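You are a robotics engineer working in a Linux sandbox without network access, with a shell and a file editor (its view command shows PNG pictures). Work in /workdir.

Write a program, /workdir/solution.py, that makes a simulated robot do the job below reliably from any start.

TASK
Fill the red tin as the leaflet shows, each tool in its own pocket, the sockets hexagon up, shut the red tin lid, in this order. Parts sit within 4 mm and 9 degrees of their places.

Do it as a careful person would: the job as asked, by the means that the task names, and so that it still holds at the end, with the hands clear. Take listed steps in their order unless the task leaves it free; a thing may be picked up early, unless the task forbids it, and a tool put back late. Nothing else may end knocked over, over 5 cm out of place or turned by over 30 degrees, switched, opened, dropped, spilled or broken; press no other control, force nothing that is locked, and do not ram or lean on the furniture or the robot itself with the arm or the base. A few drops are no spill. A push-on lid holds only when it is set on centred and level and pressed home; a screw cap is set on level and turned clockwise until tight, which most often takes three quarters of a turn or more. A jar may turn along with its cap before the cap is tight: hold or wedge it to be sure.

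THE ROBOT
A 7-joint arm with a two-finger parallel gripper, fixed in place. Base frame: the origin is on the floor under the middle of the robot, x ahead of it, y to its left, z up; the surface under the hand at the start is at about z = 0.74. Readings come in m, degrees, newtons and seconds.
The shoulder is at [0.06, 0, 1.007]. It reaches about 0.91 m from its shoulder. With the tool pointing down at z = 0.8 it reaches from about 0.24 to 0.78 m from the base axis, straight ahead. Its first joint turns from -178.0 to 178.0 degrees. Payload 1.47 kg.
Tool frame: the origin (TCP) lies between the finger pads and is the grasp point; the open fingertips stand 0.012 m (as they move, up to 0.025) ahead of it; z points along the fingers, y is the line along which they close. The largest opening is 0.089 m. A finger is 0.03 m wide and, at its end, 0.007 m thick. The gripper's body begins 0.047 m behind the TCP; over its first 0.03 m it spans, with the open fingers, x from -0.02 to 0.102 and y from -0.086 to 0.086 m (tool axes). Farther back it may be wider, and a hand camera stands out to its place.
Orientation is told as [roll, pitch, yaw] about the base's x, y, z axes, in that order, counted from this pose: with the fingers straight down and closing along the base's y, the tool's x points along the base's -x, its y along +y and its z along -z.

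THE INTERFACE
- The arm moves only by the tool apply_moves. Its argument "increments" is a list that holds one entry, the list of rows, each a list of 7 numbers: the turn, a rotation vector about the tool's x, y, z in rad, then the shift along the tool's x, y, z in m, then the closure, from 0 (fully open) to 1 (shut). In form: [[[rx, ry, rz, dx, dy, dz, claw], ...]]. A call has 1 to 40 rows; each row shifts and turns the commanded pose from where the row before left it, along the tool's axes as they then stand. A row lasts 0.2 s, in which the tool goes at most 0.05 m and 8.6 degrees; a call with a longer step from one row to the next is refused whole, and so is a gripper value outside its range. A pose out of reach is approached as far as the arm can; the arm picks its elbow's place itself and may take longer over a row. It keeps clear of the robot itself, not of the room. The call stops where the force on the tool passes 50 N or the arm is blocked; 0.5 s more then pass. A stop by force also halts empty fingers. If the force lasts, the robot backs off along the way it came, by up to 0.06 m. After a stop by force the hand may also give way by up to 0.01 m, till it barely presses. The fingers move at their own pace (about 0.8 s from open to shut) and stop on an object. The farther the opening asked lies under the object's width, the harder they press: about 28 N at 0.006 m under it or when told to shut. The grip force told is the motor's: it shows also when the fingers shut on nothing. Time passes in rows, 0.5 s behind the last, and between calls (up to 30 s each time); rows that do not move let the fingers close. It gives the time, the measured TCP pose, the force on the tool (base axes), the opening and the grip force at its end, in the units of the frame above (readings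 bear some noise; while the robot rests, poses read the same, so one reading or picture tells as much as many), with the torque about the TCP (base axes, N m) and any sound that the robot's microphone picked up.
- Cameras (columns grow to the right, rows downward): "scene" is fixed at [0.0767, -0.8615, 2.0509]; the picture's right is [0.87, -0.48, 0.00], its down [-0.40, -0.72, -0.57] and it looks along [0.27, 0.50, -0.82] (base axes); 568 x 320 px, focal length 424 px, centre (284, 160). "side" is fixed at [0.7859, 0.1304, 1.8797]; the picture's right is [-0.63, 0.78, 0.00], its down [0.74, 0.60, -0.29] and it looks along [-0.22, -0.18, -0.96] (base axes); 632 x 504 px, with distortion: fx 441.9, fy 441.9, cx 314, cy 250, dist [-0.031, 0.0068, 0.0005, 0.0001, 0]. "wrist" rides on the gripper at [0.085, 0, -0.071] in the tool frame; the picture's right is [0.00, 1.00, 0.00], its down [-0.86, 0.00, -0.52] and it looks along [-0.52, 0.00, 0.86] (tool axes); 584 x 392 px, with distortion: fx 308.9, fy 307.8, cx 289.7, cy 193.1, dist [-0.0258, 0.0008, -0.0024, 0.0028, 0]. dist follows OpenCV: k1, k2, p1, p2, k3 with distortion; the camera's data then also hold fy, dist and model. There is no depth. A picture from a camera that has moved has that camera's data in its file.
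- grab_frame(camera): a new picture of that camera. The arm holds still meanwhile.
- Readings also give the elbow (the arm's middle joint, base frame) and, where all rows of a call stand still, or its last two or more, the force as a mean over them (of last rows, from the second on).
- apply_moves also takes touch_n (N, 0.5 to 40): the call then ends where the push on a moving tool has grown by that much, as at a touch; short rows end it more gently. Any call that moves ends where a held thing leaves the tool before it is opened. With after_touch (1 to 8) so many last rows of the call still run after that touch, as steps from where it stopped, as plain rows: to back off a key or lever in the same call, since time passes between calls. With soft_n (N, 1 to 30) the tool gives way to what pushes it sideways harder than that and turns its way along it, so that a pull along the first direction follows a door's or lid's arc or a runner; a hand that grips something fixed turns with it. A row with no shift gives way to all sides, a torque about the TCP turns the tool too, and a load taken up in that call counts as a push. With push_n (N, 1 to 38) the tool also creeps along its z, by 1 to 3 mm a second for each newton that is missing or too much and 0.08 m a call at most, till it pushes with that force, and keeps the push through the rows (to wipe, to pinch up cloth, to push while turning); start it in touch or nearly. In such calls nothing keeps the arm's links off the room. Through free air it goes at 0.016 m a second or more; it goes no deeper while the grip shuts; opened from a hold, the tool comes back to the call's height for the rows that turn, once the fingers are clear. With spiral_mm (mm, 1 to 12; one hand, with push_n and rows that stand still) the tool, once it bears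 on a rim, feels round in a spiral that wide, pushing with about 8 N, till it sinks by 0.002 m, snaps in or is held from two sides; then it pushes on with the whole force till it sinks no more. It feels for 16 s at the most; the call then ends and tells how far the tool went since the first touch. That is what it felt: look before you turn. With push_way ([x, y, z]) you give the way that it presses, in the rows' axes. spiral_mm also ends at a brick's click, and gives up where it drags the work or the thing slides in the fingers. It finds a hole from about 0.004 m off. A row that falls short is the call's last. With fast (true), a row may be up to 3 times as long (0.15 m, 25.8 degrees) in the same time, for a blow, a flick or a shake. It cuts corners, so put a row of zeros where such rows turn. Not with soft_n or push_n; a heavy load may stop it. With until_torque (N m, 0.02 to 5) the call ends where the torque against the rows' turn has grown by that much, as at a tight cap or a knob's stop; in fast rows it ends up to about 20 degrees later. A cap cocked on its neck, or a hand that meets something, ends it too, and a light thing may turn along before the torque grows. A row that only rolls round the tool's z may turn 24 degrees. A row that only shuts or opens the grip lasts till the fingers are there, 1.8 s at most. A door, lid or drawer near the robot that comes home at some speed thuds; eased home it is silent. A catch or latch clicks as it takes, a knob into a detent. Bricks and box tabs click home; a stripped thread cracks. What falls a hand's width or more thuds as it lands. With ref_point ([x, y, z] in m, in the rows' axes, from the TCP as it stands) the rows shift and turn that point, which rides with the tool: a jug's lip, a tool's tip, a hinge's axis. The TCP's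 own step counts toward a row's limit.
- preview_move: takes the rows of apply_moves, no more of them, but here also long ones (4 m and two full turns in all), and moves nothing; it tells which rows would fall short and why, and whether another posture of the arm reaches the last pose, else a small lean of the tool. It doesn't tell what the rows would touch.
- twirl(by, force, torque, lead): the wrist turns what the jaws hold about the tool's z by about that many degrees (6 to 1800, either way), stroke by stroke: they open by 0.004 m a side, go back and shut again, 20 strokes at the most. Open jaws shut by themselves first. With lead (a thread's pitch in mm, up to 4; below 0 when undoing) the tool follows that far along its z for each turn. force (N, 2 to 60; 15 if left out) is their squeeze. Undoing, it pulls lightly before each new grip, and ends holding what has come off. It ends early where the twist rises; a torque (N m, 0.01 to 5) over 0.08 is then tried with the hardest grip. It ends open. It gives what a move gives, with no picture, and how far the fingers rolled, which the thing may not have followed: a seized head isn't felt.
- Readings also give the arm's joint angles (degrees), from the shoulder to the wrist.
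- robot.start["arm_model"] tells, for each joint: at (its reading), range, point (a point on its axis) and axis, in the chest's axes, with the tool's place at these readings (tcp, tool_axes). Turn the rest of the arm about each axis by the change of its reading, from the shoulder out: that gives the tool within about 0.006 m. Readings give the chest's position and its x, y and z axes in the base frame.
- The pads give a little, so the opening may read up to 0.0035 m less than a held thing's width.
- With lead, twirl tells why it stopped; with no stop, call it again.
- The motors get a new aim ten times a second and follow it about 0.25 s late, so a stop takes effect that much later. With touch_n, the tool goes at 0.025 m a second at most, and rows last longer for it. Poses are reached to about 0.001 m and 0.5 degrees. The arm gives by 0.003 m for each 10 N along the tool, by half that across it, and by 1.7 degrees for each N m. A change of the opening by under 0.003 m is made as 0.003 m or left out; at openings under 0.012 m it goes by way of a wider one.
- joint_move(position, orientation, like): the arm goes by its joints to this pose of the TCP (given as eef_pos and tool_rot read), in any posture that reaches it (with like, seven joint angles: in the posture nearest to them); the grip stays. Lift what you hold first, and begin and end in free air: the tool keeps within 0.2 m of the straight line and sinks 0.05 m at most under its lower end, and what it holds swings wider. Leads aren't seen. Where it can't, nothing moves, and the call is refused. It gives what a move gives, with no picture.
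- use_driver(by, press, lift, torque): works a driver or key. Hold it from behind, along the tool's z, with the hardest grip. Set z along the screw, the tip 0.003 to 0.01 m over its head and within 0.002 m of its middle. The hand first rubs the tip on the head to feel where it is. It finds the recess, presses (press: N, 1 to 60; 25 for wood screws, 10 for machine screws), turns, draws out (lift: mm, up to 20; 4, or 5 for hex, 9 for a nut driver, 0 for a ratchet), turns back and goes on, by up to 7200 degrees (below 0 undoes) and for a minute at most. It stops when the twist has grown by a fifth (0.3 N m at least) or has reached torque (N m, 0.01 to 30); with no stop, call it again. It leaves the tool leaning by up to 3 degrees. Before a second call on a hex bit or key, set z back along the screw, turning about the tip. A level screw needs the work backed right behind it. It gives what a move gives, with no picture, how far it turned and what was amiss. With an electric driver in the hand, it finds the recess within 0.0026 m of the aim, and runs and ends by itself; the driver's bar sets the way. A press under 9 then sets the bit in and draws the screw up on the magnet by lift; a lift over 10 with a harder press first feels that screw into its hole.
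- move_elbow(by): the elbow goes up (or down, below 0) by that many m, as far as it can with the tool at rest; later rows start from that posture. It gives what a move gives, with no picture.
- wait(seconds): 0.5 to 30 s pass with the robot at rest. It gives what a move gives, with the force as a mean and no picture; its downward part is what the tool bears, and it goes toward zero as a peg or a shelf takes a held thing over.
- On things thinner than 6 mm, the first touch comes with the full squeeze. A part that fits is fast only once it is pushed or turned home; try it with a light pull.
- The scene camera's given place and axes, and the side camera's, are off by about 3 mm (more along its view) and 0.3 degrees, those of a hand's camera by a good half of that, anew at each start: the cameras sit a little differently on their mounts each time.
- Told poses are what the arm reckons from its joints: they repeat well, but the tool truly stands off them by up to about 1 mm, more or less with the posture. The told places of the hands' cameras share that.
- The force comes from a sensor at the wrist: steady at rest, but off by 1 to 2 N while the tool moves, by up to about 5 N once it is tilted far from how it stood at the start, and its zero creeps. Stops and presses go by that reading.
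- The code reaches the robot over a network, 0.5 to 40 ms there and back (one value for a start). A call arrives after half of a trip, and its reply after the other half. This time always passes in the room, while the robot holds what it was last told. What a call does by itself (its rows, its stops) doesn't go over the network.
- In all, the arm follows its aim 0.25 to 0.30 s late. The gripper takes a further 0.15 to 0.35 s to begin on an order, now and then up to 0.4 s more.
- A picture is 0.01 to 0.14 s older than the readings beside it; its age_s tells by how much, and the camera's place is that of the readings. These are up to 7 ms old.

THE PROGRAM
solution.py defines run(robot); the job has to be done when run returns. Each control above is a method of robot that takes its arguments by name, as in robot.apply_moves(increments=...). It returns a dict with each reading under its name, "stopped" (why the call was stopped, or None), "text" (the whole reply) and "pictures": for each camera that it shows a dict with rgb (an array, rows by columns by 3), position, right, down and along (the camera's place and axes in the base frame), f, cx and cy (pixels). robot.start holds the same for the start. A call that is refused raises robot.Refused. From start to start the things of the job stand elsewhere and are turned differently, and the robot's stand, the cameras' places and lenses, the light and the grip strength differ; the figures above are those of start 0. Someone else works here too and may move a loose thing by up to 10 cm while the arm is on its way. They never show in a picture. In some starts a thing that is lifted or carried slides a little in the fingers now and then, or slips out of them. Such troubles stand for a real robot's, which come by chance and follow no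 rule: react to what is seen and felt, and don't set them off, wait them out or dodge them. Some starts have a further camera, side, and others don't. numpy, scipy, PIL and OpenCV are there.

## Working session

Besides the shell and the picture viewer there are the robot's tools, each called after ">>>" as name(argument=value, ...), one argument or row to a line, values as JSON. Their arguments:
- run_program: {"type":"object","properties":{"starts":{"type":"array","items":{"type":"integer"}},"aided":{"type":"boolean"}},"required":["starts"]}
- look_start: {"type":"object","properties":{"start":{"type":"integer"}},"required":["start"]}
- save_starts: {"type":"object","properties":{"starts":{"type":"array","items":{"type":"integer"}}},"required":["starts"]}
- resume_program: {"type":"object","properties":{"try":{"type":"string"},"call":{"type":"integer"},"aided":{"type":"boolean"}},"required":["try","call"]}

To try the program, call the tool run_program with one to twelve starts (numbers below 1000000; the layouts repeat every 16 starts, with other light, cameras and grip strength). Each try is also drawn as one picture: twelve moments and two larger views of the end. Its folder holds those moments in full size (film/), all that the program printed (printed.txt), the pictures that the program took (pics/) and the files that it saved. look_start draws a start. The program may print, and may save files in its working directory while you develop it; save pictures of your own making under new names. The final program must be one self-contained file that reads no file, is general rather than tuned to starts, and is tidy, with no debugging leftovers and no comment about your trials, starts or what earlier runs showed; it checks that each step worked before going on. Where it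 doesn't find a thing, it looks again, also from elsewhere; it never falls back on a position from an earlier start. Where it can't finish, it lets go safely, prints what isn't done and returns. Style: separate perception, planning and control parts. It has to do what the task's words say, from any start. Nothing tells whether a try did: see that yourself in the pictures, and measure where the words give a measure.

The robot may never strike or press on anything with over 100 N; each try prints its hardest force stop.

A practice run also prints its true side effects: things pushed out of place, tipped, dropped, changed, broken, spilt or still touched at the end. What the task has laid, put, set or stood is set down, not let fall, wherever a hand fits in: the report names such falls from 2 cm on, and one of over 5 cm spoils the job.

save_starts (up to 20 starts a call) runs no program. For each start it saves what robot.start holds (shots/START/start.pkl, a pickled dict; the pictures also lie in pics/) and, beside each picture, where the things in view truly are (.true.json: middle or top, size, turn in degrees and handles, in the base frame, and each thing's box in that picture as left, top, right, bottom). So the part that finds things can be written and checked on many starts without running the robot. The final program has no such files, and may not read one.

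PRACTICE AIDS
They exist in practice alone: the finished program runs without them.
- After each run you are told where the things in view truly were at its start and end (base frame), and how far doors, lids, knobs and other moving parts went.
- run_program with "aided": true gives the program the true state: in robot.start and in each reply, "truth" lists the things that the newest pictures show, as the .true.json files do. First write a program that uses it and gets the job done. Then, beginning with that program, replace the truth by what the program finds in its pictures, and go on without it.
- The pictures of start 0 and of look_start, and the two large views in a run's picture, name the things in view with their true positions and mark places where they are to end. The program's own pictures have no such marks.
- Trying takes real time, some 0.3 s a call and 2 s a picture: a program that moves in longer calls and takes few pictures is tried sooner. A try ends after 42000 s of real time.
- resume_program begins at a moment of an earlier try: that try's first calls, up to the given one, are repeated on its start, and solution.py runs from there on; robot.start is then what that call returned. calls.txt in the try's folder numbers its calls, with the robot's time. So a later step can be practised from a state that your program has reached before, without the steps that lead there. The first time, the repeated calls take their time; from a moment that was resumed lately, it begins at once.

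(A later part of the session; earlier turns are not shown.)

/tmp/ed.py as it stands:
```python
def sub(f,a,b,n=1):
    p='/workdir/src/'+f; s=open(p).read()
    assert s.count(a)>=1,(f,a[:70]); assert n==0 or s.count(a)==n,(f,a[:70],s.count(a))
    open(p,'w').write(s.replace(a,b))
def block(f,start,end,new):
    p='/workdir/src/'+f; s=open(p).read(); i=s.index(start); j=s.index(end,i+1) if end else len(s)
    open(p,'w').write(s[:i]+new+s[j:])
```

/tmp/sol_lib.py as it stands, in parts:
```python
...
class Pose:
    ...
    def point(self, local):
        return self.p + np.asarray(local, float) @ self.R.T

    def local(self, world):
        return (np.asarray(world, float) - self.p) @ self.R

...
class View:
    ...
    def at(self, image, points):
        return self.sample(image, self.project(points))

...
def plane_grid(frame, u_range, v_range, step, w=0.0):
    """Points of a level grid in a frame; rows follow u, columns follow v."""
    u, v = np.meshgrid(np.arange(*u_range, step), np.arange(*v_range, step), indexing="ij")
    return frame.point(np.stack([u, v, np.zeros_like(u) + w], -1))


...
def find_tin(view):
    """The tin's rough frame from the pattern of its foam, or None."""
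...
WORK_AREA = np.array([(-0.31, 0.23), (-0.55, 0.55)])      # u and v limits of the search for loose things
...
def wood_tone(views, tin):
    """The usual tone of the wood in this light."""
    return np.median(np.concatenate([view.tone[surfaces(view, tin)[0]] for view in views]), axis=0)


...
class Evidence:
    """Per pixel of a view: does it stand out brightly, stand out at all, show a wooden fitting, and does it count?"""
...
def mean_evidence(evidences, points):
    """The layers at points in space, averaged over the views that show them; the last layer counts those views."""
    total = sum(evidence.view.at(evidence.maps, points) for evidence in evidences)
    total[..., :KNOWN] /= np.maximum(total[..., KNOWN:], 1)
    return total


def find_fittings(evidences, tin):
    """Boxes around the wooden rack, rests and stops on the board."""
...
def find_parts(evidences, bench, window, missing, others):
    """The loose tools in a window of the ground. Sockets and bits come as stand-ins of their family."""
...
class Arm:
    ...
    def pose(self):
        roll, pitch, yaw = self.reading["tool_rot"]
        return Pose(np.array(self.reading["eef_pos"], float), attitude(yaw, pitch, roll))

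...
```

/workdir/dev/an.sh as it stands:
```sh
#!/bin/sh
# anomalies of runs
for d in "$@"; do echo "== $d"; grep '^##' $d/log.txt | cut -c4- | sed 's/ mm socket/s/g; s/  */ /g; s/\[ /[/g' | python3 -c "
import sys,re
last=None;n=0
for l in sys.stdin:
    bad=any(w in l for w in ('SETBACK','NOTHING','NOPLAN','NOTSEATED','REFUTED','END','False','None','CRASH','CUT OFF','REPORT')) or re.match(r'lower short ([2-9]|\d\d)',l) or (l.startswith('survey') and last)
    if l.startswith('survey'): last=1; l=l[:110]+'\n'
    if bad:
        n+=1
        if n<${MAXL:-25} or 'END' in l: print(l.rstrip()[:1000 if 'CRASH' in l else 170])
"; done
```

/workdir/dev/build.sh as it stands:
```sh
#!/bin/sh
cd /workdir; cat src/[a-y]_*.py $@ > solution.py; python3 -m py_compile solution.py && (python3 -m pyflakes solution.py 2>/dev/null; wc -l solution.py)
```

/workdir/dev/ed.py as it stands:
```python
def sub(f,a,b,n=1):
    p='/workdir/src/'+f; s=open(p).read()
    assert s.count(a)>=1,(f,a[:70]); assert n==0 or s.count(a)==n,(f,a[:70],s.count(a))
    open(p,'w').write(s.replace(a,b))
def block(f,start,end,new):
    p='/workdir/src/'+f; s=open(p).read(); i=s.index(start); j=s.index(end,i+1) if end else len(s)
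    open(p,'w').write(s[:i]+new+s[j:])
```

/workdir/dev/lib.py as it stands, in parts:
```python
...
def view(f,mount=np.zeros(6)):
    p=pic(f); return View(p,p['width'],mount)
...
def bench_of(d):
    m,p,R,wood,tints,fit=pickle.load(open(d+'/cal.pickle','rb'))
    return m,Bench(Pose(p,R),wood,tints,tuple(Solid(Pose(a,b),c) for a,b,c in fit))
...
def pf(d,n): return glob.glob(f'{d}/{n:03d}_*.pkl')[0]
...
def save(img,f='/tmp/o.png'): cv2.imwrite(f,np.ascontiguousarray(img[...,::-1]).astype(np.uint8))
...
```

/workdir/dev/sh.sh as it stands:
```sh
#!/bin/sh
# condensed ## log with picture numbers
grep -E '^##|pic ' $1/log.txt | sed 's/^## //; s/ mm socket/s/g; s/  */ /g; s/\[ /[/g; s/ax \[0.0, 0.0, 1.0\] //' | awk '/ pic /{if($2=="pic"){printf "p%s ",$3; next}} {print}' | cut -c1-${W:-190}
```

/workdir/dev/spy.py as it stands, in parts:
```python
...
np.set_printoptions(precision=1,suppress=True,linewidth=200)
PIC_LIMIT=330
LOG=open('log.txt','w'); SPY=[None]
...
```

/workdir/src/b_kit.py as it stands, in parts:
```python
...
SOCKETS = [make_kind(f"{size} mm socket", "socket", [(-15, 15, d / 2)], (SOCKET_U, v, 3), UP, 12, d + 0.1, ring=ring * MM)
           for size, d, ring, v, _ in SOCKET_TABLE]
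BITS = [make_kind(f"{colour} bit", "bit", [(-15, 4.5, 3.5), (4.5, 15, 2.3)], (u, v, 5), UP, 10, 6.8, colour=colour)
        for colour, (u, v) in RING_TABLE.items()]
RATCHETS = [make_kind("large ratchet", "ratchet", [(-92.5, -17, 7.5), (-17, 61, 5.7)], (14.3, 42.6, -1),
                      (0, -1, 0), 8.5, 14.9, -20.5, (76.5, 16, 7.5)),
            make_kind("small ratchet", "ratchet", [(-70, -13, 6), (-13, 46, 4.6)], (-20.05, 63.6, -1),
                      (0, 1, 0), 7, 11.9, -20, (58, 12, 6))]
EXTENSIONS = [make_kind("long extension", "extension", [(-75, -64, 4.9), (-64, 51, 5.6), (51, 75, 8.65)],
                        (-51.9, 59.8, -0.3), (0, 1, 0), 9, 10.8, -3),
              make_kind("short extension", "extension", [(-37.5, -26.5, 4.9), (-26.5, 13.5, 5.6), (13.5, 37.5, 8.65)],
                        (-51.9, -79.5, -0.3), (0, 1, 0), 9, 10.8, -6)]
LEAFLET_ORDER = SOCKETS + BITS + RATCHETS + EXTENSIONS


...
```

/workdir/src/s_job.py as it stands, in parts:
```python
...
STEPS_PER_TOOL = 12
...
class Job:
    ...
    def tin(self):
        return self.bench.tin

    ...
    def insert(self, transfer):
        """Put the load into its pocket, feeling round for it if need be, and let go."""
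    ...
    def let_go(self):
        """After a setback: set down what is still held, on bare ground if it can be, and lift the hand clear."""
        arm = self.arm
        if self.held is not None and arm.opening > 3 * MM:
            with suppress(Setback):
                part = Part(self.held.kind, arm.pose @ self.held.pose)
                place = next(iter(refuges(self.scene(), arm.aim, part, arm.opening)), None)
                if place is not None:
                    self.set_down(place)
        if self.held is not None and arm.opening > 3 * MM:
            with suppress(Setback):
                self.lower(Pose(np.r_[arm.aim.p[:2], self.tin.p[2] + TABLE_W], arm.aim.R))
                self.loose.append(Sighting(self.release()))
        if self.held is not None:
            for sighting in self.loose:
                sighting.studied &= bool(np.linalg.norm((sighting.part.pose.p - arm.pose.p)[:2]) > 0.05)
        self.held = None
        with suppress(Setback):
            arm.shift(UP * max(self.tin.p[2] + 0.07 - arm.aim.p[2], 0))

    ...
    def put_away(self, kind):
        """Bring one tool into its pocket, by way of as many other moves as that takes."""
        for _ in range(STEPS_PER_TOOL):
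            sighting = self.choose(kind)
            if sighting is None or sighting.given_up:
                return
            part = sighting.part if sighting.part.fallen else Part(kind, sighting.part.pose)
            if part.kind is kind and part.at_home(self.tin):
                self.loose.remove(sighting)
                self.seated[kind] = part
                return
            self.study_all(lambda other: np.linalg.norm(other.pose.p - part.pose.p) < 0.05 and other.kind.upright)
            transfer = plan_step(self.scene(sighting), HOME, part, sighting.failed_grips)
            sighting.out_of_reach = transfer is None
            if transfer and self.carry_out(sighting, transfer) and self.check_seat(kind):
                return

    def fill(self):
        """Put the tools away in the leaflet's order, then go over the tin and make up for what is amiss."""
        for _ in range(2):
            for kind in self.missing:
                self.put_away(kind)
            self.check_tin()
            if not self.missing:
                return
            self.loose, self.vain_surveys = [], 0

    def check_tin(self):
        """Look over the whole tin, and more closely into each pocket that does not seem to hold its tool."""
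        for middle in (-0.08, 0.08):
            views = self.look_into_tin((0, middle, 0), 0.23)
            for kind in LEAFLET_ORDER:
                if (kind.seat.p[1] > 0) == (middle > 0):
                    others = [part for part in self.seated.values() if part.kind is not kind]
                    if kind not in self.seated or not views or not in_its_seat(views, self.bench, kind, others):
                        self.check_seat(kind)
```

View /tmp/o.png

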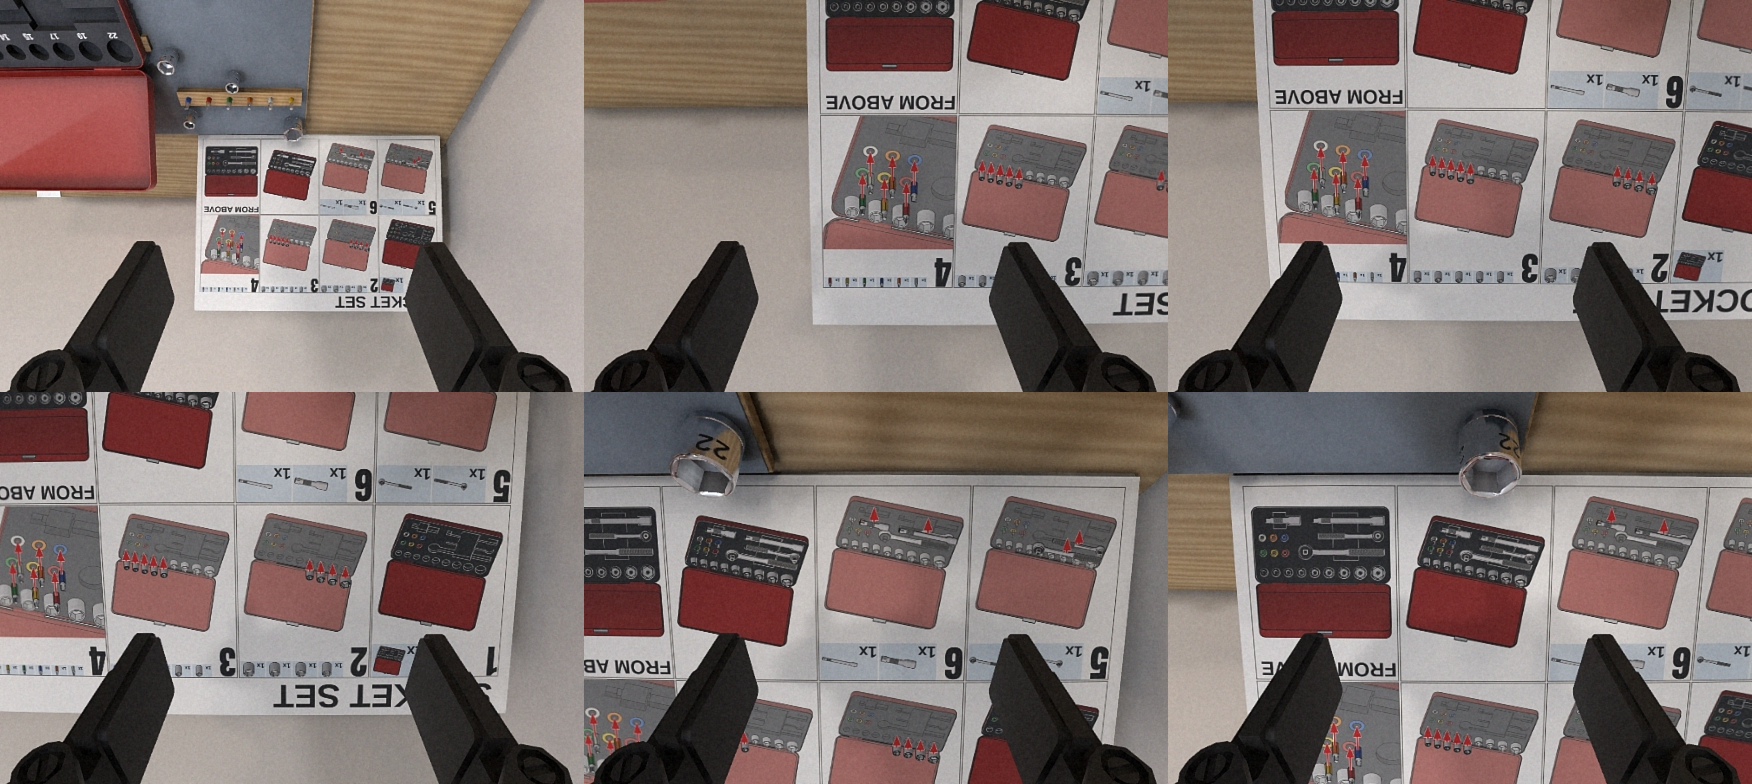

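```bash
cd /workdir && ls -la /tmp/layouts.pkl; (timeout 560 python3 dev/t_plan2.py 1 220 > /tmp/a.txt &  timeout 560 python3 dev/t_plan2.py 2 220 > /tmp/b.txt; wait); cat /tmp/a.txt; echo; cat /tmp/b.txt
```

```text
-rw-r--r-- 1 agent agent 56335 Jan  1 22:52 /tmp/layouts.pkl
45 blue bit lie [156. 169. -14.] [-0.52 -0.85  0.  ] ['FAIL']
41 red bit lie [164. 132. -14.] [-0.91  0.41  0.  ] ['FAIL']
49 red bit lie [135. 118. -14.] [0.59 0.81 0.  ] ['FAIL']
51 11 mm socket lie [103. 180.  -9.] [-0.98 -0.22  0.  ] ['FAIL']
50 yellow bit lie [164. 300. -14.] [ 0.63 -0.78  0.  ] ['FAIL']
48 red bit lie [177. 135. -14.] [ 0.32 -0.95  0.  ] ['FAIL']
47 blue bit lie [187. 135. -14.] [ 0.07 -1.    0.  ] ['FAIL']
50 blue bit lie [197. 159. -14.] [0.3  0.95 0.  ] ['FAIL']
49 blue bit lie [134. 113. -14.] [0.09 1.   0.  ] ['FAIL']
51 11 mm socket lie [158. 113.  -9.] [-0.85  0.53  0.  ] ['FAIL']
50 blue bit lie [184. 153. -14.] [-0.61 -0.79  0.  ] ['FAIL']
50 red bit lie [189. 188. -14.] [-0.52 -0.85  0.  ] ['FAIL']
40 large ratchet lie [  69. -232.  -10.] [ 0.99 -0.1   0.  ] ['FAIL']
49 15 mm socket stand [147. 136.  -2.] [ 0.9  -0.43  0.  ] ['FAIL']
48 red bit lie [213. 210. -14.] [0.06 1.   0.  ] ['FAIL']
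50 large ratchet lie [  99. -152.  -10.] [-0.77 -0.63  0.  ] ['FAIL']
bit lie FAIL 11 | bit lie TS 11 | bit lie TTS 50 | extension lie S 20 | extension lie TS 4 | ratchet lie FAIL 2 | ratchet lie S 12 | ratchet lie TS 2 | socket down TTS 20 | socket down TTTS 5 | socket down TTTTS 1 | socket lie FAIL 2 | socket lie TS 23 | socket lie TTS 27 | socket stand FAIL 1 | socket stand S 29 | 
47 blue bit lie [186. 118. -14.] [-0.35  0.94  0.  ] ['FAIL']
42 blue bit lie [126. 161. -14.] [-0.88  0.48  0.  ] ['FAIL']
41 15 mm socket down [132. 146.  -2.] [-0.99  0.1   0.  ] ['FAIL']
43 red bit lie [111. 189. -14.] [ 0.1  -0.99  0.  ] ['FAIL']
40 12 mm socket lie [201. 154.  -8.] [-0.95  0.31  0.  ] ['FAIL']
51 red bit lie [108. 130. -14.] [0.07 1.   0.  ] ['FAIL']
41 blue bit lie [113. 187. -14.] [0.39 0.92 0.  ] ['FAIL']
51 blue bit lie [207. 189. -14.] [-0.29 -0.96  0.  ] ['FAIL']
45 blue bit lie [154. 179. -14.] [ 0.07 -1.    0.  ] ['FAIL']
42 short extension lie [  69. -464.  -21.] [ 0.33 -0.94  0.  ] ['FAIL']
41 red bit lie [136. 146. -14.] [ 0.45 -0.89  0.  ] ['FAIL']
47 large ratchet lie [  89. -170.  -10.] [0.94 0.33 0.  ] ['FAIL']
43 14 mm socket lie [-43. 427. -19.] [-0.33  0.95  0.  ] ['T', 'T', 'T', 'T', 'T']
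40 blue bit lie [188. 111. -14.] [ 0.97 -0.25  0.  ] ['FAIL']
47 red bit lie [174. 166. -14.] [ 0.71 -0.71  0.  ] ['FAIL']
bit lie FAIL 10 | bit lie TS 9 | bit lie TTS 50 | extension lie FAIL 1 | extension lie S 22 | extension lie TS 5 | ratchet lie FAIL 1 | ratchet lie S 11 | ratchet lie TS 4 | socket down FAIL 1 | socket down TTS 25 | socket down TTTS 2 | socket lie FAIL 1 | socket lie TS 19 | socket lie TTS 25 | socket lie TTTTT 1 | socket stand S 33 | 
```

```bash
cd /workdir && python3 - <<'E'
import sys; sys.path.insert(0,'dev')
from ed import *
sub('b_kit.py','''LEAFLET_ORDER = SOCKETS + BITS + RATCHETS + EXTENSIONS
''','''LEAFLET_STEPS = [SOCKETS[:4], SOCKETS[4:], BITS, RATCHETS, EXTENSIONS]
LEAFLET_ORDER = [kind for step in LEAFLET_STEPS for kind in step]
''')
block('s_job.py','''    def fill(self):''','''    def check_tin''','''    def fill(self):
        """Go through the leaflet's steps, then over the tin, and make up for what is amiss."""
        for _ in range(2):
            for step in LEAFLET_STEPS:
                for kind in step * 2:       # what was hemmed in at first may be free once the others have gone
                    if kind not in self.seated:
                        self.put_away(kind)
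            self.check_tin()
            if not self.missing:
                return
            self.loose, self.vain_surveys = [], 0

''')
E
grep -n 'out_of_reach\|given_up' src/*.py; cat > dev/moves.py <<'E'
from lib import *
for d in sorted(glob.glob('runs/01[2-9]*')+glob.glob('runs/0[2-9]*')):
    if not os.path.exists(d+'/log.txt'): continue
    L=[l for l in open(d+'/log.txt') if 'REFUTED' in l and '| true' in l]
    for l in L: print(d[5:],' '.join(l.split()[3:])[:150])
E
python3 dev/moves.py
```

```text
src/f_details.py:115:    out_of_reach: bool = False
src/f_details.py:121:    def given_up(self):
src/f_details.py:122:        return self.out_of_reach or len(self.failed_grips) >= 4
src/f_details.py:136:    misfits = np.array([[sighting.misfit(kind, bench) + 3 * sighting.given_up for sighting in sightings] for kind in kinds])
src/s_job.py:160:                self.loose = [s for s in self.loose if s.given_up]
src/s_job.py:276:        fallen = [s for s in sightings if kind.family == "socket" and s.part.fallen and not s.given_up]
src/s_job.py:300:            if sighting is None or sighting.given_up:
src/s_job.py:309:            sighting.out_of_reach = transfer is None
015_start52 10 mm socket [-97.9 308.1 -10.6] ax [-0.16, 0.22, -0.96] | true 10 mm socket e [-1.2 3. -7.8] yaw 6.0 tilt 0
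015_start53 19 mm socket [-127.2 223.9 -14.3] ax [0.0, 0.0, 1.0] | true 17 mm socket e [19.8 56.3 -0.7] yaw 173.0 tilt 0 23.3/0.5
018_start71 12 mm socket [195.7 255.5 -2.3] ax [0.0, 0.0, 1.0] | true 12 mm socket e [ 9.9 -57.5 -0.3] yaw 18.0 tilt 0 15.5/0.1
```

```bash
cd /workdir && python3 - <<'E'
import sys; sys.path.insert(0,'dev')
from ed import *
sub('s_job.py','''        for _ in range(STEPS_PER_TOOL):
''','''        for sighting in self.loose:
            sighting.out_of_reach = False
        for _ in range(STEPS_PER_TOOL):
''')
E
cat > /tmp/t.py <<'E'
import sys; sys.path.insert(0,'/workdir/dev')
from lib import *
d='runs/019_start87'; m,b=bench_of(d)
vs=[view(pf(d,n),m) for n in range(7,21)]
ev=[Evidence(v,b) for v in vs]
for x in find_parts(ev,b,WORK_AREA,LEAFLET_ORDER,[]):
    if x.part.kind.family=='socket': print(x.part.kind.name,b.tin.local(x.part.pose.p)*1e3,x.part.pose.x,round(x.score),round(x.quality,2),round(x.views,1))
g=plane_grid(b.tin,(-.15,.1),(.2,.42),.0005,.013)
e=mean_evidence(ev,g); 
ims=[v.at(v.rgb,g) for v in vs if v.at(v.free,b.tin.point((-.059,.328,.013))[None])[0]>.5][:3]
save(np.hstack([(np.dstack([e[...,0],e[...,1],e[...,3]/8])*255).clip(0,255)]+ims))
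E
python3 /tmp/t.py
```

```text
22 mm socket [ 55.87 290.48  -2.3 ] [0. 0. 1.] 1009 0.82 3.6
19 mm socket [-18.17 292.16  -2.3 ] [0. 0. 1.] 657 0.77 3.5
15 mm socket [-110.04  364.8   -14.3 ] [0. 0. 1.] 455 0.76 3.8
19 mm socket [ -4.43 348.22  -2.3 ] [0. 0. 1.] 400 0.68 2.8
11 mm socket [-72.26 381.36 -14.3 ] [0. 0. 1.] 304 0.74 4.2
11 mm socket [-121.24   51.16  -14.3 ] [0. 0. 1.] 309 0.83 3.4
11 mm socket [194.13 255.63  -2.3 ] [0. 0. 1.] 156 0.79 1.8
15 mm socket [193.21 165.59  -2.3 ] [0. 0. 1.] 131 0.69 1.3
11 mm socket [ 27.12 178.36  -2.3 ] [0. 0. 1.] 60 0.69 1.0
```

View /tmp/o.png

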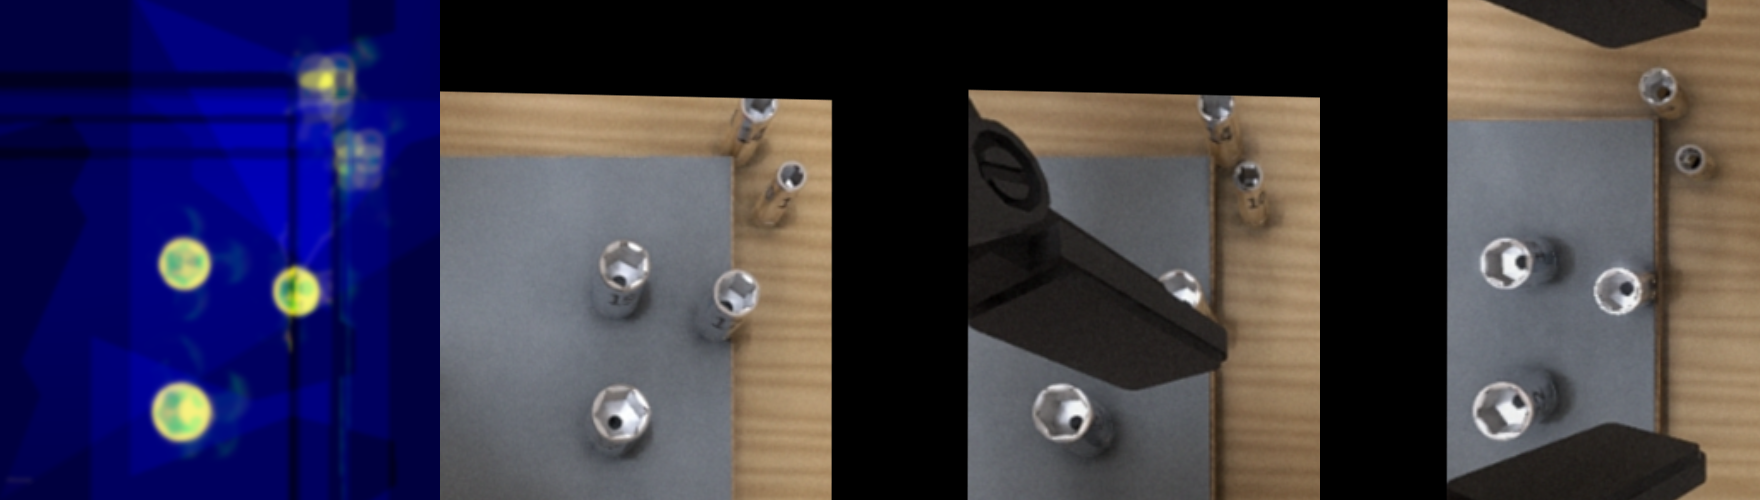

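```bash
cd /workdir && sed -i 's/^PIC_LIMIT=330/PIC_LIMIT=480/' dev/spy.py && dev/build.sh dev/spy.py; df -h /workdir | tail -1; du -sh runs
```

```text
2032 solution.py
/dev/vda        252G  7.1G   75G   9% /
5.6G	runs
```

>>> run_program(
  starts=[96,97,99,102,104,105,106,108,109,110,111],
  aided=true,
)

```text
start 96: the program ran to its end; ended at 1414 s after 692 calls; force stops 0; side effects: none; picture: runs/020_start96/film.png
truly, at the start (base frame, m): twenty-two millimetre chrome socket middle [0.747, 0.106, 0.767], turned -126.0 degrees; nineteen millimetre chrome socket middle [0.411, -0.107, 0.755], turned -107.0 degrees; seventeen millimetre chrome socket middle [0.51, -0.003, 0.767], turned -30.0 degrees; fifteen millimetre chrome socket middle [0.628, -0.056, 0.767], turned 8.0 degrees; fourteen millimetre chrome socket middle [0.452, 0.172, 0.755], turned -54.0 degrees; thirteen millimetre chrome socket middle [0.519, 0.152, 0.749], turned -180.0 degrees; twelve millimetre chrome socket middle [0.659, 0.023, 0.767], turned -32.0 degrees; eleven millimetre chrome socket middle [0.726, -0.052, 0.767], turned -166.0 degrees; ten millimetre chrome socket middle [0.474, 0.043, 0.767], turned -7.0 degrees; red cross bit middle [0.692, -0.017, 0.769], turned -90.0 degrees; green star bit middle [0.692, 0.013, 0.769], turned -90.0 degrees; blue flat bit middle [0.692, -0.047, 0.769], turned -90.0 degrees; orange square bit middle [0.692, 0.043, 0.769], turned -90.0 degrees; white triangle bit middle [0.692, 0.073, 0.769], turned -90.0 degrees; large knurled ratchet middle [0.581, -0.432, 0.771], turned 0.0 degrees; small knurled ratchet middle [0.569, -0.484, 0.772], turned 0.0 degrees
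truly, at the end (base frame, m): twenty-two millimetre chrome socket middle [0.612, -0.112, 0.772], turned -96.0 degrees; nineteen millimetre chrome socket middle [0.613, -0.15, 0.772], turned -107.0 degrees; seventeen millimetre chrome socket middle [0.614, -0.184, 0.772], turned -30.0 degrees; fifteen millimetre chrome socket middle [0.614, -0.217, 0.772], turned -7.0 degrees; fourteen millimetre chrome socket middle [0.613, -0.248, 0.772], turned -68.0 degrees; thirteen millimetre chrome socket middle [0.613, -0.277, 0.772], turned 160.0 degrees; twelve millimetre chrome socket middle [0.613, -0.304, 0.772], turned -121.0 degrees; eleven millimetre chrome socket middle [0.613, -0.332, 0.772], turned -166.0 degrees; ten millimetre chrome socket middle [0.612, -0.359, 0.772], turned -6.0 degrees; large knurled ratchet middle [0.569, -0.191, 0.778], turned -90.0 degrees; small knurled ratchet middle [0.536, -0.169, 0.776], turned 90.0 degrees; long chrome extension middle [0.504, -0.172, 0.769], turned -90.0 degrees; short chrome extension middle [0.502, -0.311, 0.769], turned -90.0 degrees; red tin lid middle [0.555, -0.232, 0.791], turned to 0.0 degrees (shut 0.0, open 130.0); red tin middle [0.555, -0.232, 0.762], turned -90.0 degrees; grey work board middle [0.617, -0.232, 0.752], turned -90.0 degrees
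truly, parts that move: red tin lid turns from 0 (shut) to 130 (open) degrees: 130 at the start, 0 to 130 on the way, 0 at the end

start 97: the simulator could not run this start; take another

start 99: the program ran to its end; ended at 1677 s after 821 calls; force stops 0; side effects: none; picture: runs/020_start99/film.png
truly, at the start (base frame, m): twenty-two millimetre chrome socket middle [0.747, 0.088, 0.767], turned -70.0 degrees; nineteen millimetre chrome socket middle [0.42, -0.037, 0.753], turned 95.0 degrees; seventeen millimetre chrome socket middle [0.421, 0.078, 0.755], turned 146.0 degrees; fifteen millimetre chrome socket middle [0.638, 0.03, 0.767], turned 134.0 degrees; fourteen millimetre chrome socket middle [0.508, 0.096, 0.767], turned 11.0 degrees; thirteen millimetre chrome socket middle [0.524, -0.003, 0.767], turned -128.0 degrees; twelve millimetre chrome socket middle [0.751, 0.188, 0.755], turned 66.0 degrees; eleven millimetre chrome socket middle [0.659, -0.018, 0.767], turned 33.0 degrees; ten millimetre chrome socket middle [0.482, 0.21, 0.755], turned -173.0 degrees; yellow hex bit middle [0.692, 0.153, 0.769], turned -90.0 degrees; green star bit middle [0.692, 0.063, 0.769], turned -90.0 degrees; blue flat bit middle [0.692, 0.003, 0.769], turned -90.0 degrees; orange square bit middle [0.692, 0.093, 0.769], turned -90.0 degrees; white triangle bit middle [0.692, 0.123, 0.769], turned -90.0 degrees; large knurled ratchet middle [0.581, -0.382, 0.771], turned 0.0 degrees; small knurled ratchet middle [0.569, -0.434, 0.772], turned 0.0 degrees
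truly, at the end (base frame, m): twenty-two millimetre chrome socket middle [0.613, -0.062, 0.772], turned -41.0 degrees; nineteen millimetre chrome socket middle [0.614, -0.1, 0.772], turned 29.0 degrees; seventeen millimetre chrome socket middle [0.613, -0.135, 0.772], turned 146.0 degrees; fifteen millimetre chrome socket middle [0.613, -0.167, 0.772], turned 69.0 degrees; fourteen millimetre chrome socket middle [0.614, -0.198, 0.772], turned 11.0 degrees; thirteen millimetre chrome socket middle [0.613, -0.227, 0.772], turned -113.0 degrees; twelve millimetre chrome socket middle [0.613, -0.254, 0.772], turned 81.0 degrees; eleven millimetre chrome socket middle [0.613, -0.282, 0.772], turned 37.0 degrees; ten millimetre chrome socket middle [0.613, -0.309, 0.772], turned 172.0 degrees; large knurled ratchet middle [0.569, -0.14, 0.778], turned -90.0 degrees; small knurled ratchet middle [0.535, -0.118, 0.776], turned 90.0 degrees; long chrome extension middle [0.503, -0.122, 0.769], turned -90.0 degrees; short chrome extension middle [0.504, -0.262, 0.769], turned -90.0 degrees; red tin lid middle [0.555, -0.182, 0.791], turned to 0.0 degrees (shut 0.0, open 130.0); red tin middle [0.555, -0.182, 0.762], turned -90.0 degrees; grey work board middle [0.617, -0.182, 0.752], turned -90.0 degrees
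truly, parts that move: red tin lid turns from 0 (shut) to 130 (open) degrees: 130 at the start, 0 to 130 on the way, 0 at the end

start 102: the simulator could not run this start; take another

start 104: the simulator could not run this start; take another

start 105: the program ran to its end; ended at 1313 s after 659 calls; force stops 0; side effects: none; picture: runs/020_start105/film.png
truly, at the start (base frame, m): twenty-two millimetre chrome socket middle [0.726, 0.247, 0.755], turned 123.0 degrees; nineteen millimetre chrome socket middle [0.534, 0.144, 0.767], turned -84.0 degrees; seventeen millimetre chrome socket middle [0.559, 0.193, 0.767], turned -90.0 degrees; fifteen millimetre chrome socket middle [0.626, 0.039, 0.767], turned -102.0 degrees; fourteen millimetre chrome socket middle [0.458, 0.249, 0.755], turned 169.0 degrees; thirteen millimetre chrome socket middle [0.411, 0.107, 0.755], turned -35.0 degrees; twelve millimetre chrome socket middle [0.583, 0.237, 0.755], turned 147.0 degrees; eleven millimetre chrome socket middle [0.661, 0.084, 0.767], turned -19.0 degrees; ten millimetre chrome socket middle [0.463, 0.286, 0.755], turned -146.0 degrees; red cross bit middle [0.692, 0.083, 0.769], turned -90.0 degrees; yellow hex bit middle [0.692, 0.203, 0.769], turned -90.0 degrees; green star bit middle [0.692, 0.113, 0.769], turned -90.0 degrees; blue flat bit middle [0.692, 0.053, 0.769], turned -90.0 degrees; orange square bit middle [0.692, 0.143, 0.769], turned -90.0 degrees; white triangle bit middle [0.692, 0.173, 0.769], turned -90.0 degrees; large knurled ratchet middle [0.581, -0.332, 0.771], turned 0.0 degrees
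truly, at the end (base frame, m): twenty-two millimetre chrome socket middle [0.613, -0.012, 0.772], turned 122.0 degrees; nineteen millimetre chrome socket middle [0.613, -0.049, 0.772], turned -84.0 degrees; seventeen millimetre chrome socket middle [0.613, -0.085, 0.772], turned -90.0 degrees; fifteen millimetre chrome socket middle [0.613, -0.117, 0.772], turned -117.0 degrees; fourteen millimetre chrome socket middle [0.613, -0.148, 0.772], turned 169.0 degrees; thirteen millimetre chrome socket middle [0.613, -0.176, 0.772], turned -35.0 degrees; twelve millimetre chrome socket middle [0.612, -0.205, 0.772], turned 147.0 degrees; eleven millimetre chrome socket middle [0.613, -0.232, 0.772], turned -94.0 degrees; ten millimetre chrome socket middle [0.612, -0.258, 0.772], turned -161.0 degrees; large knurled ratchet middle [0.57, -0.089, 0.775], turned -90.0 degrees; small knurled ratchet middle [0.535, -0.068, 0.776], turned 90.0 degrees; long chrome extension middle [0.504, -0.073, 0.769], turned -90.0 degrees; short chrome extension middle [0.503, -0.212, 0.769], turned -90.0 degrees; red tin lid middle [0.555, -0.132, 0.791], turned to -0.0 degrees (shut 0.0, open 130.0); red tin middle [0.555, -0.132, 0.762], turned -90.0 degrees; grey work board middle [0.617, -0.132, 0.752], turned -90.0 degrees
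truly, parts that move: red tin lid turns from 0 (shut) to 130 (open) degrees: 130 at the start, -0 to 130 on the way, -0 at the end

start 106: the simulator could not run this start; take another

start 108: the program ran to its end; ended at 1504 s after 723 calls; force stops 0; side effects: none; picture: runs/020_start108/film.png
truly, at the start (base frame, m): twenty-two millimetre chrome socket middle [0.74, 0.277, 0.767], turned 141.0 degrees; nineteen millimetre chrome socket middle [0.439, 0.141, 0.759], turned 144.0 degrees; seventeen millimetre chrome socket middle [0.562, 0.268, 0.767], turned -73.0 degrees; fifteen millimetre chrome socket middle [0.632, 0.139, 0.767], turned 17.0 degrees; fourteen millimetre chrome socket middle [0.428, 0.266, 0.755], turned 169.0 degrees; thirteen millimetre chrome socket middle [0.42, 0.214, 0.755], turned -71.0 degrees; twelve millimetre chrome socket middle [0.604, 0.275, 0.767], turned -156.0 degrees; eleven millimetre chrome socket middle [0.571, 0.146, 0.767], turned 168.0 degrees; ten millimetre chrome socket middle [0.445, 0.321, 0.755], turned -65.0 degrees; red cross bit middle [0.692, 0.133, 0.769], turned -90.0 degrees; yellow hex bit middle [0.692, 0.253, 0.769], turned -90.0 degrees; green star bit middle [0.692, 0.163, 0.769], turned -90.0 degrees; blue flat bit middle [0.692, 0.103, 0.769], turned -90.0 degrees; orange square bit middle [0.692, 0.193, 0.769], turned -90.0 degrees; white triangle bit middle [0.692, 0.223, 0.769], turned -90.0 degrees; large knurled ratchet middle [0.581, -0.282, 0.771], turned 0.0 degrees
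truly, at the end (base frame, m): twenty-two millimetre chrome socket middle [0.612, 0.038, 0.772], turned 126.0 degrees; nineteen millimetre chrome socket middle [0.612, 0.0, 0.772], turned 62.0 degrees; seventeen millimetre chrome socket middle [0.612, -0.035, 0.772], turned -13.0 degrees; fifteen millimetre chrome socket middle [0.613, -0.067, 0.772], turned 17.0 degrees; fourteen millimetre chrome socket middle [0.612, -0.098, 0.772], turned 169.0 degrees; thirteen millimetre chrome socket middle [0.613, -0.127, 0.772], turned -74.0 degrees; twelve millimetre chrome socket middle [0.613, -0.154, 0.772], turned -156.0 degrees; eleven millimetre chrome socket middle [0.613, -0.181, 0.772], turned 168.0 degrees; ten millimetre chrome socket middle [0.612, -0.209, 0.772], turned -64.0 degrees; large knurled ratchet middle [0.569, -0.039, 0.775], turned -90.0 degrees; small knurled ratchet middle [0.534, -0.019, 0.776], turned 90.0 degrees; long chrome extension middle [0.503, -0.023, 0.769], turned -90.0 degrees; short chrome extension middle [0.504, -0.162, 0.769], turned -89.0 degrees; red tin lid middle [0.554, -0.082, 0.791], turned to -0.0 degrees (shut 0.0, open 130.0); red tin middle [0.554, -0.082, 0.762], turned -90.0 degrees; grey work board middle [0.617, -0.082, 0.752], turned -90.0 degrees
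truly, parts that move: red tin lid turns from 0 (shut) to 130 (open) degrees: 130 at the start, -0 to 130 on the way, -0 at the end

start 109: the simulator could not run this start; take another

start 110: the simulator could not run this start; take another

start 111: the program ran to its end; ended at 1245 s after 616 calls; force stops 0; side effects: none; picture: runs/020_start111/film.png
truly, at the start (base frame, m): twenty-two millimetre chrome socket middle [0.743, 0.266, 0.767], turned -15.0 degrees; nineteen millimetre chrome socket middle [0.463, 0.093, 0.767], turned -78.0 degrees; seventeen millimetre chrome socket middle [0.438, 0.051, 0.755], turned -94.0 degrees; fifteen millimetre chrome socket middle [0.6, 0.111, 0.767], turned -54.0 degrees; fourteen millimetre chrome socket middle [0.477, 0.32, 0.755], turned 10.0 degrees; thirteen millimetre chrome socket middle [0.436, 0.149, 0.755], turned -60.0 degrees; twelve millimetre chrome socket middle [0.591, 0.29, 0.755], turned -35.0 degrees; eleven millimetre chrome socket middle [0.757, 0.093, 0.767], turned 74.0 degrees; ten millimetre chrome socket middle [0.491, 0.26, 0.767], turned -4.0 degrees; red cross bit middle [0.692, 0.133, 0.769], turned -90.0 degrees; yellow hex bit middle [0.692, 0.253, 0.769], turned -90.0 degrees; green star bit middle [0.692, 0.163, 0.769], turned -90.0 degrees; blue flat bit middle [0.692, 0.103, 0.769], turned -90.0 degrees; orange square bit middle [0.692, 0.193, 0.769], turned -90.0 degrees; white triangle bit middle [0.692, 0.223, 0.769], turned -90.0 degrees; large knurled ratchet middle [0.581, -0.282, 0.771], turned 0.0 degrees
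truly, at the end (base frame, m): twenty-two millimetre chrome socket middle [0.613, 0.038, 0.772], turned 14.0 degrees; nineteen millimetre chrome socket middle [0.613, 0.0, 0.772], turned -138.0 degrees; seventeen millimetre chrome socket middle [0.613, -0.034, 0.772], turned -155.0 degrees; fifteen millimetre chrome socket middle [0.613, -0.067, 0.772], turned -54.0 degrees; fourteen millimetre chrome socket middle [0.613, -0.097, 0.772], turned 10.0 degrees; thirteen millimetre chrome socket middle [0.614, -0.127, 0.772], turned -60.0 degrees; twelve millimetre chrome socket middle [0.614, -0.154, 0.772], turned -35.0 degrees; eleven millimetre chrome socket middle [0.614, -0.182, 0.772], turned 60.0 degrees; ten millimetre chrome socket middle [0.613, -0.209, 0.772], turned -3.0 degrees; large knurled ratchet middle [0.57, -0.039, 0.775], turned -90.0 degrees; small knurled ratchet middle [0.535, -0.019, 0.776], turned 90.0 degrees; long chrome extension middle [0.504, -0.022, 0.769], turned -90.0 degrees; short chrome extension middle [0.503, -0.161, 0.769], turned -90.0 degrees; red tin lid middle [0.555, -0.082, 0.791], turned to -0.0 degrees (shut 0.0, open 130.0); red tin middle [0.555, -0.082, 0.762], turned -90.0 degrees; grey work board middle [0.617, -0.082, 0.752], turned -90.0 degrees
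truly, parts that move: red tin lid turns from 0 (shut) to 130 (open) degrees: 130 at the start, -0 to 130 on the way, -0 at the end
```

```bash
cd /workdir; ls -d runs/020*; for s in 97 102 104 106 109 110; do ls runs/020_start$s 2>/dev/null | wc -l; tail -2 runs/020_start$s/log.txt 2>/dev/null| cut -c1-200; done; dev/an.sh runs/020_start{96,99,105,108,111}; for s in 96 99; do dev/sh.sh runs/020_start$s | grep -B1 -A14 'SEAT large'|cut -c1-170; done
```

```text
runs/020_start102
runs/020_start104
runs/020_start105
runs/020_start106
runs/020_start108
runs/020_start109
runs/020_start110
runs/020_start111
runs/020_start96
runs/020_start97
runs/020_start99
24
50 apply 9  t 72.6 [0.3652, 0.2716, 0.9349] [0.0, 30.0, -75.2] F [0.2, -0.1, 0.0] w 0.0888 0.0 [11, -14, 17, 141, 43, 54, -104]  
51 pic 20 22mmsocke_survey
24
49 apply 9  t 73.1 [0.3762, 0.3751, 0.9356] [0.1, 30.2, -59.9] F [0.6, -0.4, 0.1] w 0.0889 0.0 [5, 4, 35, 123, 35, 54, -102]  
50 pic 20 22mmsocke_survey
24
51 apply 9  t 74.1 [0.3755, 0.1759, 0.9345] [0.1, 29.8, -60.1] F [0.6, 0.2, 0.7] w 0.0886 0.1 [-10, -14, 22, 138, 35, 70, -126]  
52 pic 20 22mmsocke_survey
24
49 apply 9  t 69.5 [0.4052, 0.2704, 0.9359] [0.3, 30.3, -89.9] F [-0.5, 0.1, 0.0] w 0.0889 0.0 [-8, -14, 35, 140, 50, 48, -96]  
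50 pic 20 22mmsocke_survey
24
50 apply 9  t 74.0 [0.3653, 0.2713, 0.9343] [-0.5, 30.0, -75.2] F [-0.1, 0.2, 0.3] w 0.0887 0.1 [-1, -15, 28, 140, 46, 56, -106]  
51 pic 20 22mmsocke_survey
24
48 apply 9  t 71.0 [0.364, 0.2216, 0.9347] [0.4, 29.9, -74.9] F [0.8, 0.8, -0.3] w 0.0886 0.0 [-2, -20, 22, 144, 44, 60, -111]  
49 pic 20 22mmsocke_survey
== runs/020_start96
lower short 2.7
lower short 11.7
lower short 11.6
lower short 11.9
lower short 11.6
lower short 11.7
lower short 11.8
lower short 9.0
lower short 9.0
END 692 calls 174 pics 1414.5 s
== runs/020_start99
SETBACK 15mmsocke the arm fell short of its way (stopped in row 4: the held thing left the tool; the commanded pose is now the measured one) call 231 pic 70 ['travel', 'g
survey 16 loose, 16 missing, rough: large rat[26 -199]; long exte[13 -294]; small rat[14 -252]; short ext[-14
lower short 9.3
END 821 calls 214 pics 1677.2 s
== runs/020_start105
lower short 10.5
lower short 9.0
lower short 8.7
lower short 7.4
END 659 calls 173 pics 1313.0 s
== runs/020_start108
study 3 views NOTHING at [-135.3 296.2 -14.3]
survey 21 loose, 19 missing, rough: 11 mm soc[-194 339]; 11 mm soc[61 -57]; 11 mm soc[64 -88] (6s)
study 3 views NOTHING at [64.4 -88. 15. ]
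study 3 views NOTHING at [61.2 -56.6 3. ]
lower short 10.5
lower short 9.8
lower short 10.3
lower short 10.4
lower short 9.8
lower short 10.5
lower short 9.5
lower short 10.1
lower short 9.9
lower short 8.7
lower short 9.0
lower short 8.6
END 723 calls 192 pics 1503.7 s
== runs/020_start111
lower short 10.0
lower short 10.4
lower short 10.7
lower short 10.7
lower short 11.0
lower short 9.1
END 616 calls 164 pics 1245.2 s
p131 p132 p133 p134 study 4 views large ratchet [24.7 -199.6 -5.2] ax [1.0, -0.0, -0.0] | true large ratchet e [-1.5 0.4 -7.2] yaw 0.0 tilt 0 
plan_step SEAT large ratchet pick [180. -0. 0.] place [90. 0. 0.] w 15.0 o 27.0 goal [14.3 42.6 4. ] 
p135 confirm large ratchet [24.7 -199.6 -5.2] ax [1.0, -0.0, -0.0] | true large ratchet e [-1.5 0.4 -7.2] yaw 0.0 tilt 0 
p136 relocate_tin [-0. 0.4 -1.1] 
lower short -0.9 
p137 p138 in_its_seat checkseat large ratchet [14.3 42.6 -1. ] ax [-0.0, -1.0, 0.0] | true large ratchet e [0.4 0.6 -10. ] yaw -90.0 tilt 2 
p139 p140 p141 p142 study 4 views small ratchet [13.9 -252.1 -4.9] ax [1.0, 0.0, -0.0] | true small ratchet e [-0.3 -0.1 -7.9] yaw 0.0 tilt 0 
plan_step SEAT small ratchet pick [-180. -0. 0.] place [-90. -0. 0.] w 12.0 o 24.0 goal [-20. 63.6 -1. ] 
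p143 confirm small ratchet [13.9 -252.1 -4.9] ax [1.0, 0.0, -0.0] | true small ratchet e [-0.3 -0.1 -7.9] yaw 0.0 tilt 0 
p144 relocate_tin [0.3 -0.3 -0.2] 
lower short 0.1 
p145 p146 in_its_seat checkseat small ratchet [-20. 63.6 -1. ] ax [0.0, 1.0, 0.0] | true small ratchet e [-1. 0.6 -8. ] yaw 90.0 tilt 0 
p147 p148 p149 p150 study 4 views long extension [-128.5 -234.9 -22.1] ax [-0.02, 1.0, 0.02] | true long extension e [-0.7 -0.8 -0.1] yaw -89.0 tilt 7 
plan_step SEAT long extension pick [91. -1. -0.] place [90. 0. 0.] w 11.2 o 23.2 goal [-51.9 59.8 -0.3] 
p151 confirm long extension [-128.5 -234.9 -22.1] ax [-0.02, 1.0, 0.02] | true long extension e [-0.7 -0.8 -0.1] yaw -89.0 tilt 7 
p152 relocate_tin [-0.3 -0.2 0.1] 
p171 p172 p173 p174 study 4 views large ratchet [25.3 -199.9 -5.5] ax [1.0, -0.0, -0.0] | true large ratchet e [-1.1 0.3 -7.7] yaw 0.0 tilt 0 
plan_step SEAT large ratchet pick [180. -0. 0.] place [90. -0. 0.] w 15.0 o 27.0 goal [14.3 42.6 4. ] 
p175 confirm large ratchet [25.3 -199.9 -5.5] ax [1.0, -0.0, -0.0] | true large ratchet e [-1.1 0.3 -7.7] yaw 0.0 tilt 0 
p176 relocate_tin [0.2 0.1 -0.6] 
lower short -0.6 
p177 p178 in_its_seat checkseat large ratchet [14.3 42.6 -1. ] ax [-0.0, -1.0, 0.0] | true large ratchet e [0.1 0.9 -10.2] yaw -90.0 tilt 2 
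p179 p180 p181 p182 study 4 views small ratchet [14.3 -252.2 -5.5] ax [1.0, 0.0, 0.0] | true small ratchet e [-0.2 0. -8.6] yaw 0.0 tilt 0 
plan_step SEAT small ratchet pick [-180. 0. 0.] place [-90. 0. 0.] w 12.0 o 24.0 goal [-20. 63.6 -1. ] 
p183 confirm small ratchet [14.3 -252.2 -5.5] ax [1.0, 0.0, 0.0] | true small ratchet e [-0.2 0. -8.6] yaw 0.0 tilt 0 
p184 relocate_tin [0.3 0.2 -0.3] 
lower short -0.1 
p185 p186 in_its_seat checkseat small ratchet [-20. 63.6 -1. ] ax [0.0, 1.0, 0.0] | true small ratchet e [-0.2 -0.1 -8.2] yaw 90.0 tilt 0 
p187 p188 p189 p190 study 4 views long extension [12.2 -294.6 -5.4] ax [-1.0, 0.0, -0.0] | true long extension e [-0.3 -0.3 -1.5] yaw 0.0 tilt 7 
plan_step SEAT long extension pick [180. 0. 0.] place [90. 0. 0.] w 11.2 o 23.2 goal [-51.9 59.8 -0.3] 
p191 confirm long extension [12.2 -294.6 -5.4] ax [-1.0, 0.0, -0.0] | true long extension e [-0.3 -0.3 -1.5] yaw 0.0 tilt 7 
p192 relocate_tin [-0.2 -0.2 -0.1] 
```

```bash
cd /workdir && free -m; dmesg 2>/dev/null | tail -5; ls runs/020_start97; cat runs/020_start97/printed.txt 2>/dev/null | tail; cat > /tmp/t.py <<'E'
import sys,resource; sys.path.insert(0,'/workdir/dev')
from lib import *
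def mem(s): print(s,resource.getrusage(resource.RUSAGE_SELF).ru_maxrss//1024,'MB',round(time.process_time(),1),'s')
mem('import')
d='runs/020_start105'; m,b=bench_of(d)
find_tin(view(pf(d,1))); mem('find_tin')
vs=[view(pf(d,n),m) for n in range(7,21)]; mem('views')
wood_tone(vs,b.tin); mem('wood')
ev=[Evidence(v,b) for v in vs]; mem('ev')
find_fittings(ev,b.tin); mem('fit')
find_parts(ev,b,WORK_AREA,LEAFLET_ORDER,[]); mem('parts')
E
python3 /tmp/t.py; for d in runs/01[4-9]* runs/020*; do grep -h 'study.*large ratchet.*true large' $d/log.txt 2>/dev/null| head -1 | sed 's/.*large ratchet \[/[/; s/ax .*e \[/e [/' ; done | tr -s ' ' | tr '\n' ';'
```

```text
               total        used        free      shared  buff/cache   available
Mem:            3984         354        2970          13         896        3630
Swap:              0           0           0
001_none_getbearings.pkl
002_none_getbearings.pkl
003_none_getbearings.pkl
004_none_getbearings.pkl
005_none_getbearings.pkl
006_none_getbearings.pkl
007_22mmsocke_survey.pkl
008_22mmsocke_survey.pkl
009_22mmsocke_survey.pkl
010_22mmsocke_survey.pkl
011_22mmsocke_survey.pkl
012_22mmsocke_survey.pkl
013_22mmsocke_survey.pkl
014_22mmsocke_survey.pkl
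015_22mmsocke_survey.pkl
016_22mmsocke_survey.pkl
017_22mmsocke_survey.pkl
018_22mmsocke_survey.pkl
019_22mmsocke_survey.pkl
020_22mmsocke_survey.pkl
log.txt
pics
printed.txt
solution.py
import 91 MB 0.6 s
find_tin 135 MB 2.8 s
views 155 MB 2.9 s
wood 344 MB 4.7 s
ev 398 MB 8.4 s
fit 398 MB 8.5 s
parts 561 MB 17.2 s
[ 25.6 -199.7 -5.9] e [ 0.4 0.3 -7. ] yaw 0.0 tilt 0 ;[ 25. -200.1 -5.5] e [-1. 0.3 -7.8] yaw 0.0 tilt 0 ;[ 25.1 -199.3 -5.2] e [-1. 1.1 -7.4] yaw 0.0 tilt 0 ;[ 25.1 -199.6 -4.8] e [-1.1 0.6 -6.7] yaw 0.0 tilt 0 ;[ 25. -199.4 -6.1] e [-0.3 1. -7.9] yaw 0.0 tilt 0 ;[ 25.4 -199.6 -5.8] e [-0.3 0.5 -7.7] yaw 0.0 tilt 0 ;[ 25. -199.6 -5. ] e [-1. 0. -6.9] yaw 0.0 tilt 0 ;[ 26. -199.2 -5.1] e [-0.4 0.7 -6.9] yaw 0.0 tilt 0 ;[ 25. -199.5 -5.3] e [-0.9 0.7 -6.8] yaw 0.0 tilt 0 ;[ 25.6 -199.5 -5.3] e [-0.4 0.1 -7.2] yaw 0.0 tilt 0 ;[ 25.6 -199.4 -5.7] e [-0.3 0.4 -7.6] yaw 0.0 tilt 0 ;[ 24.7 -199.6 -5.2] e [-1.5 0.4 -7.2] yaw 0.0 tilt 0 ;[ 25.3 -199.9 -5.5] e [-1.1 0.3 -7.7] yaw 0.0 tilt 0 ;
```

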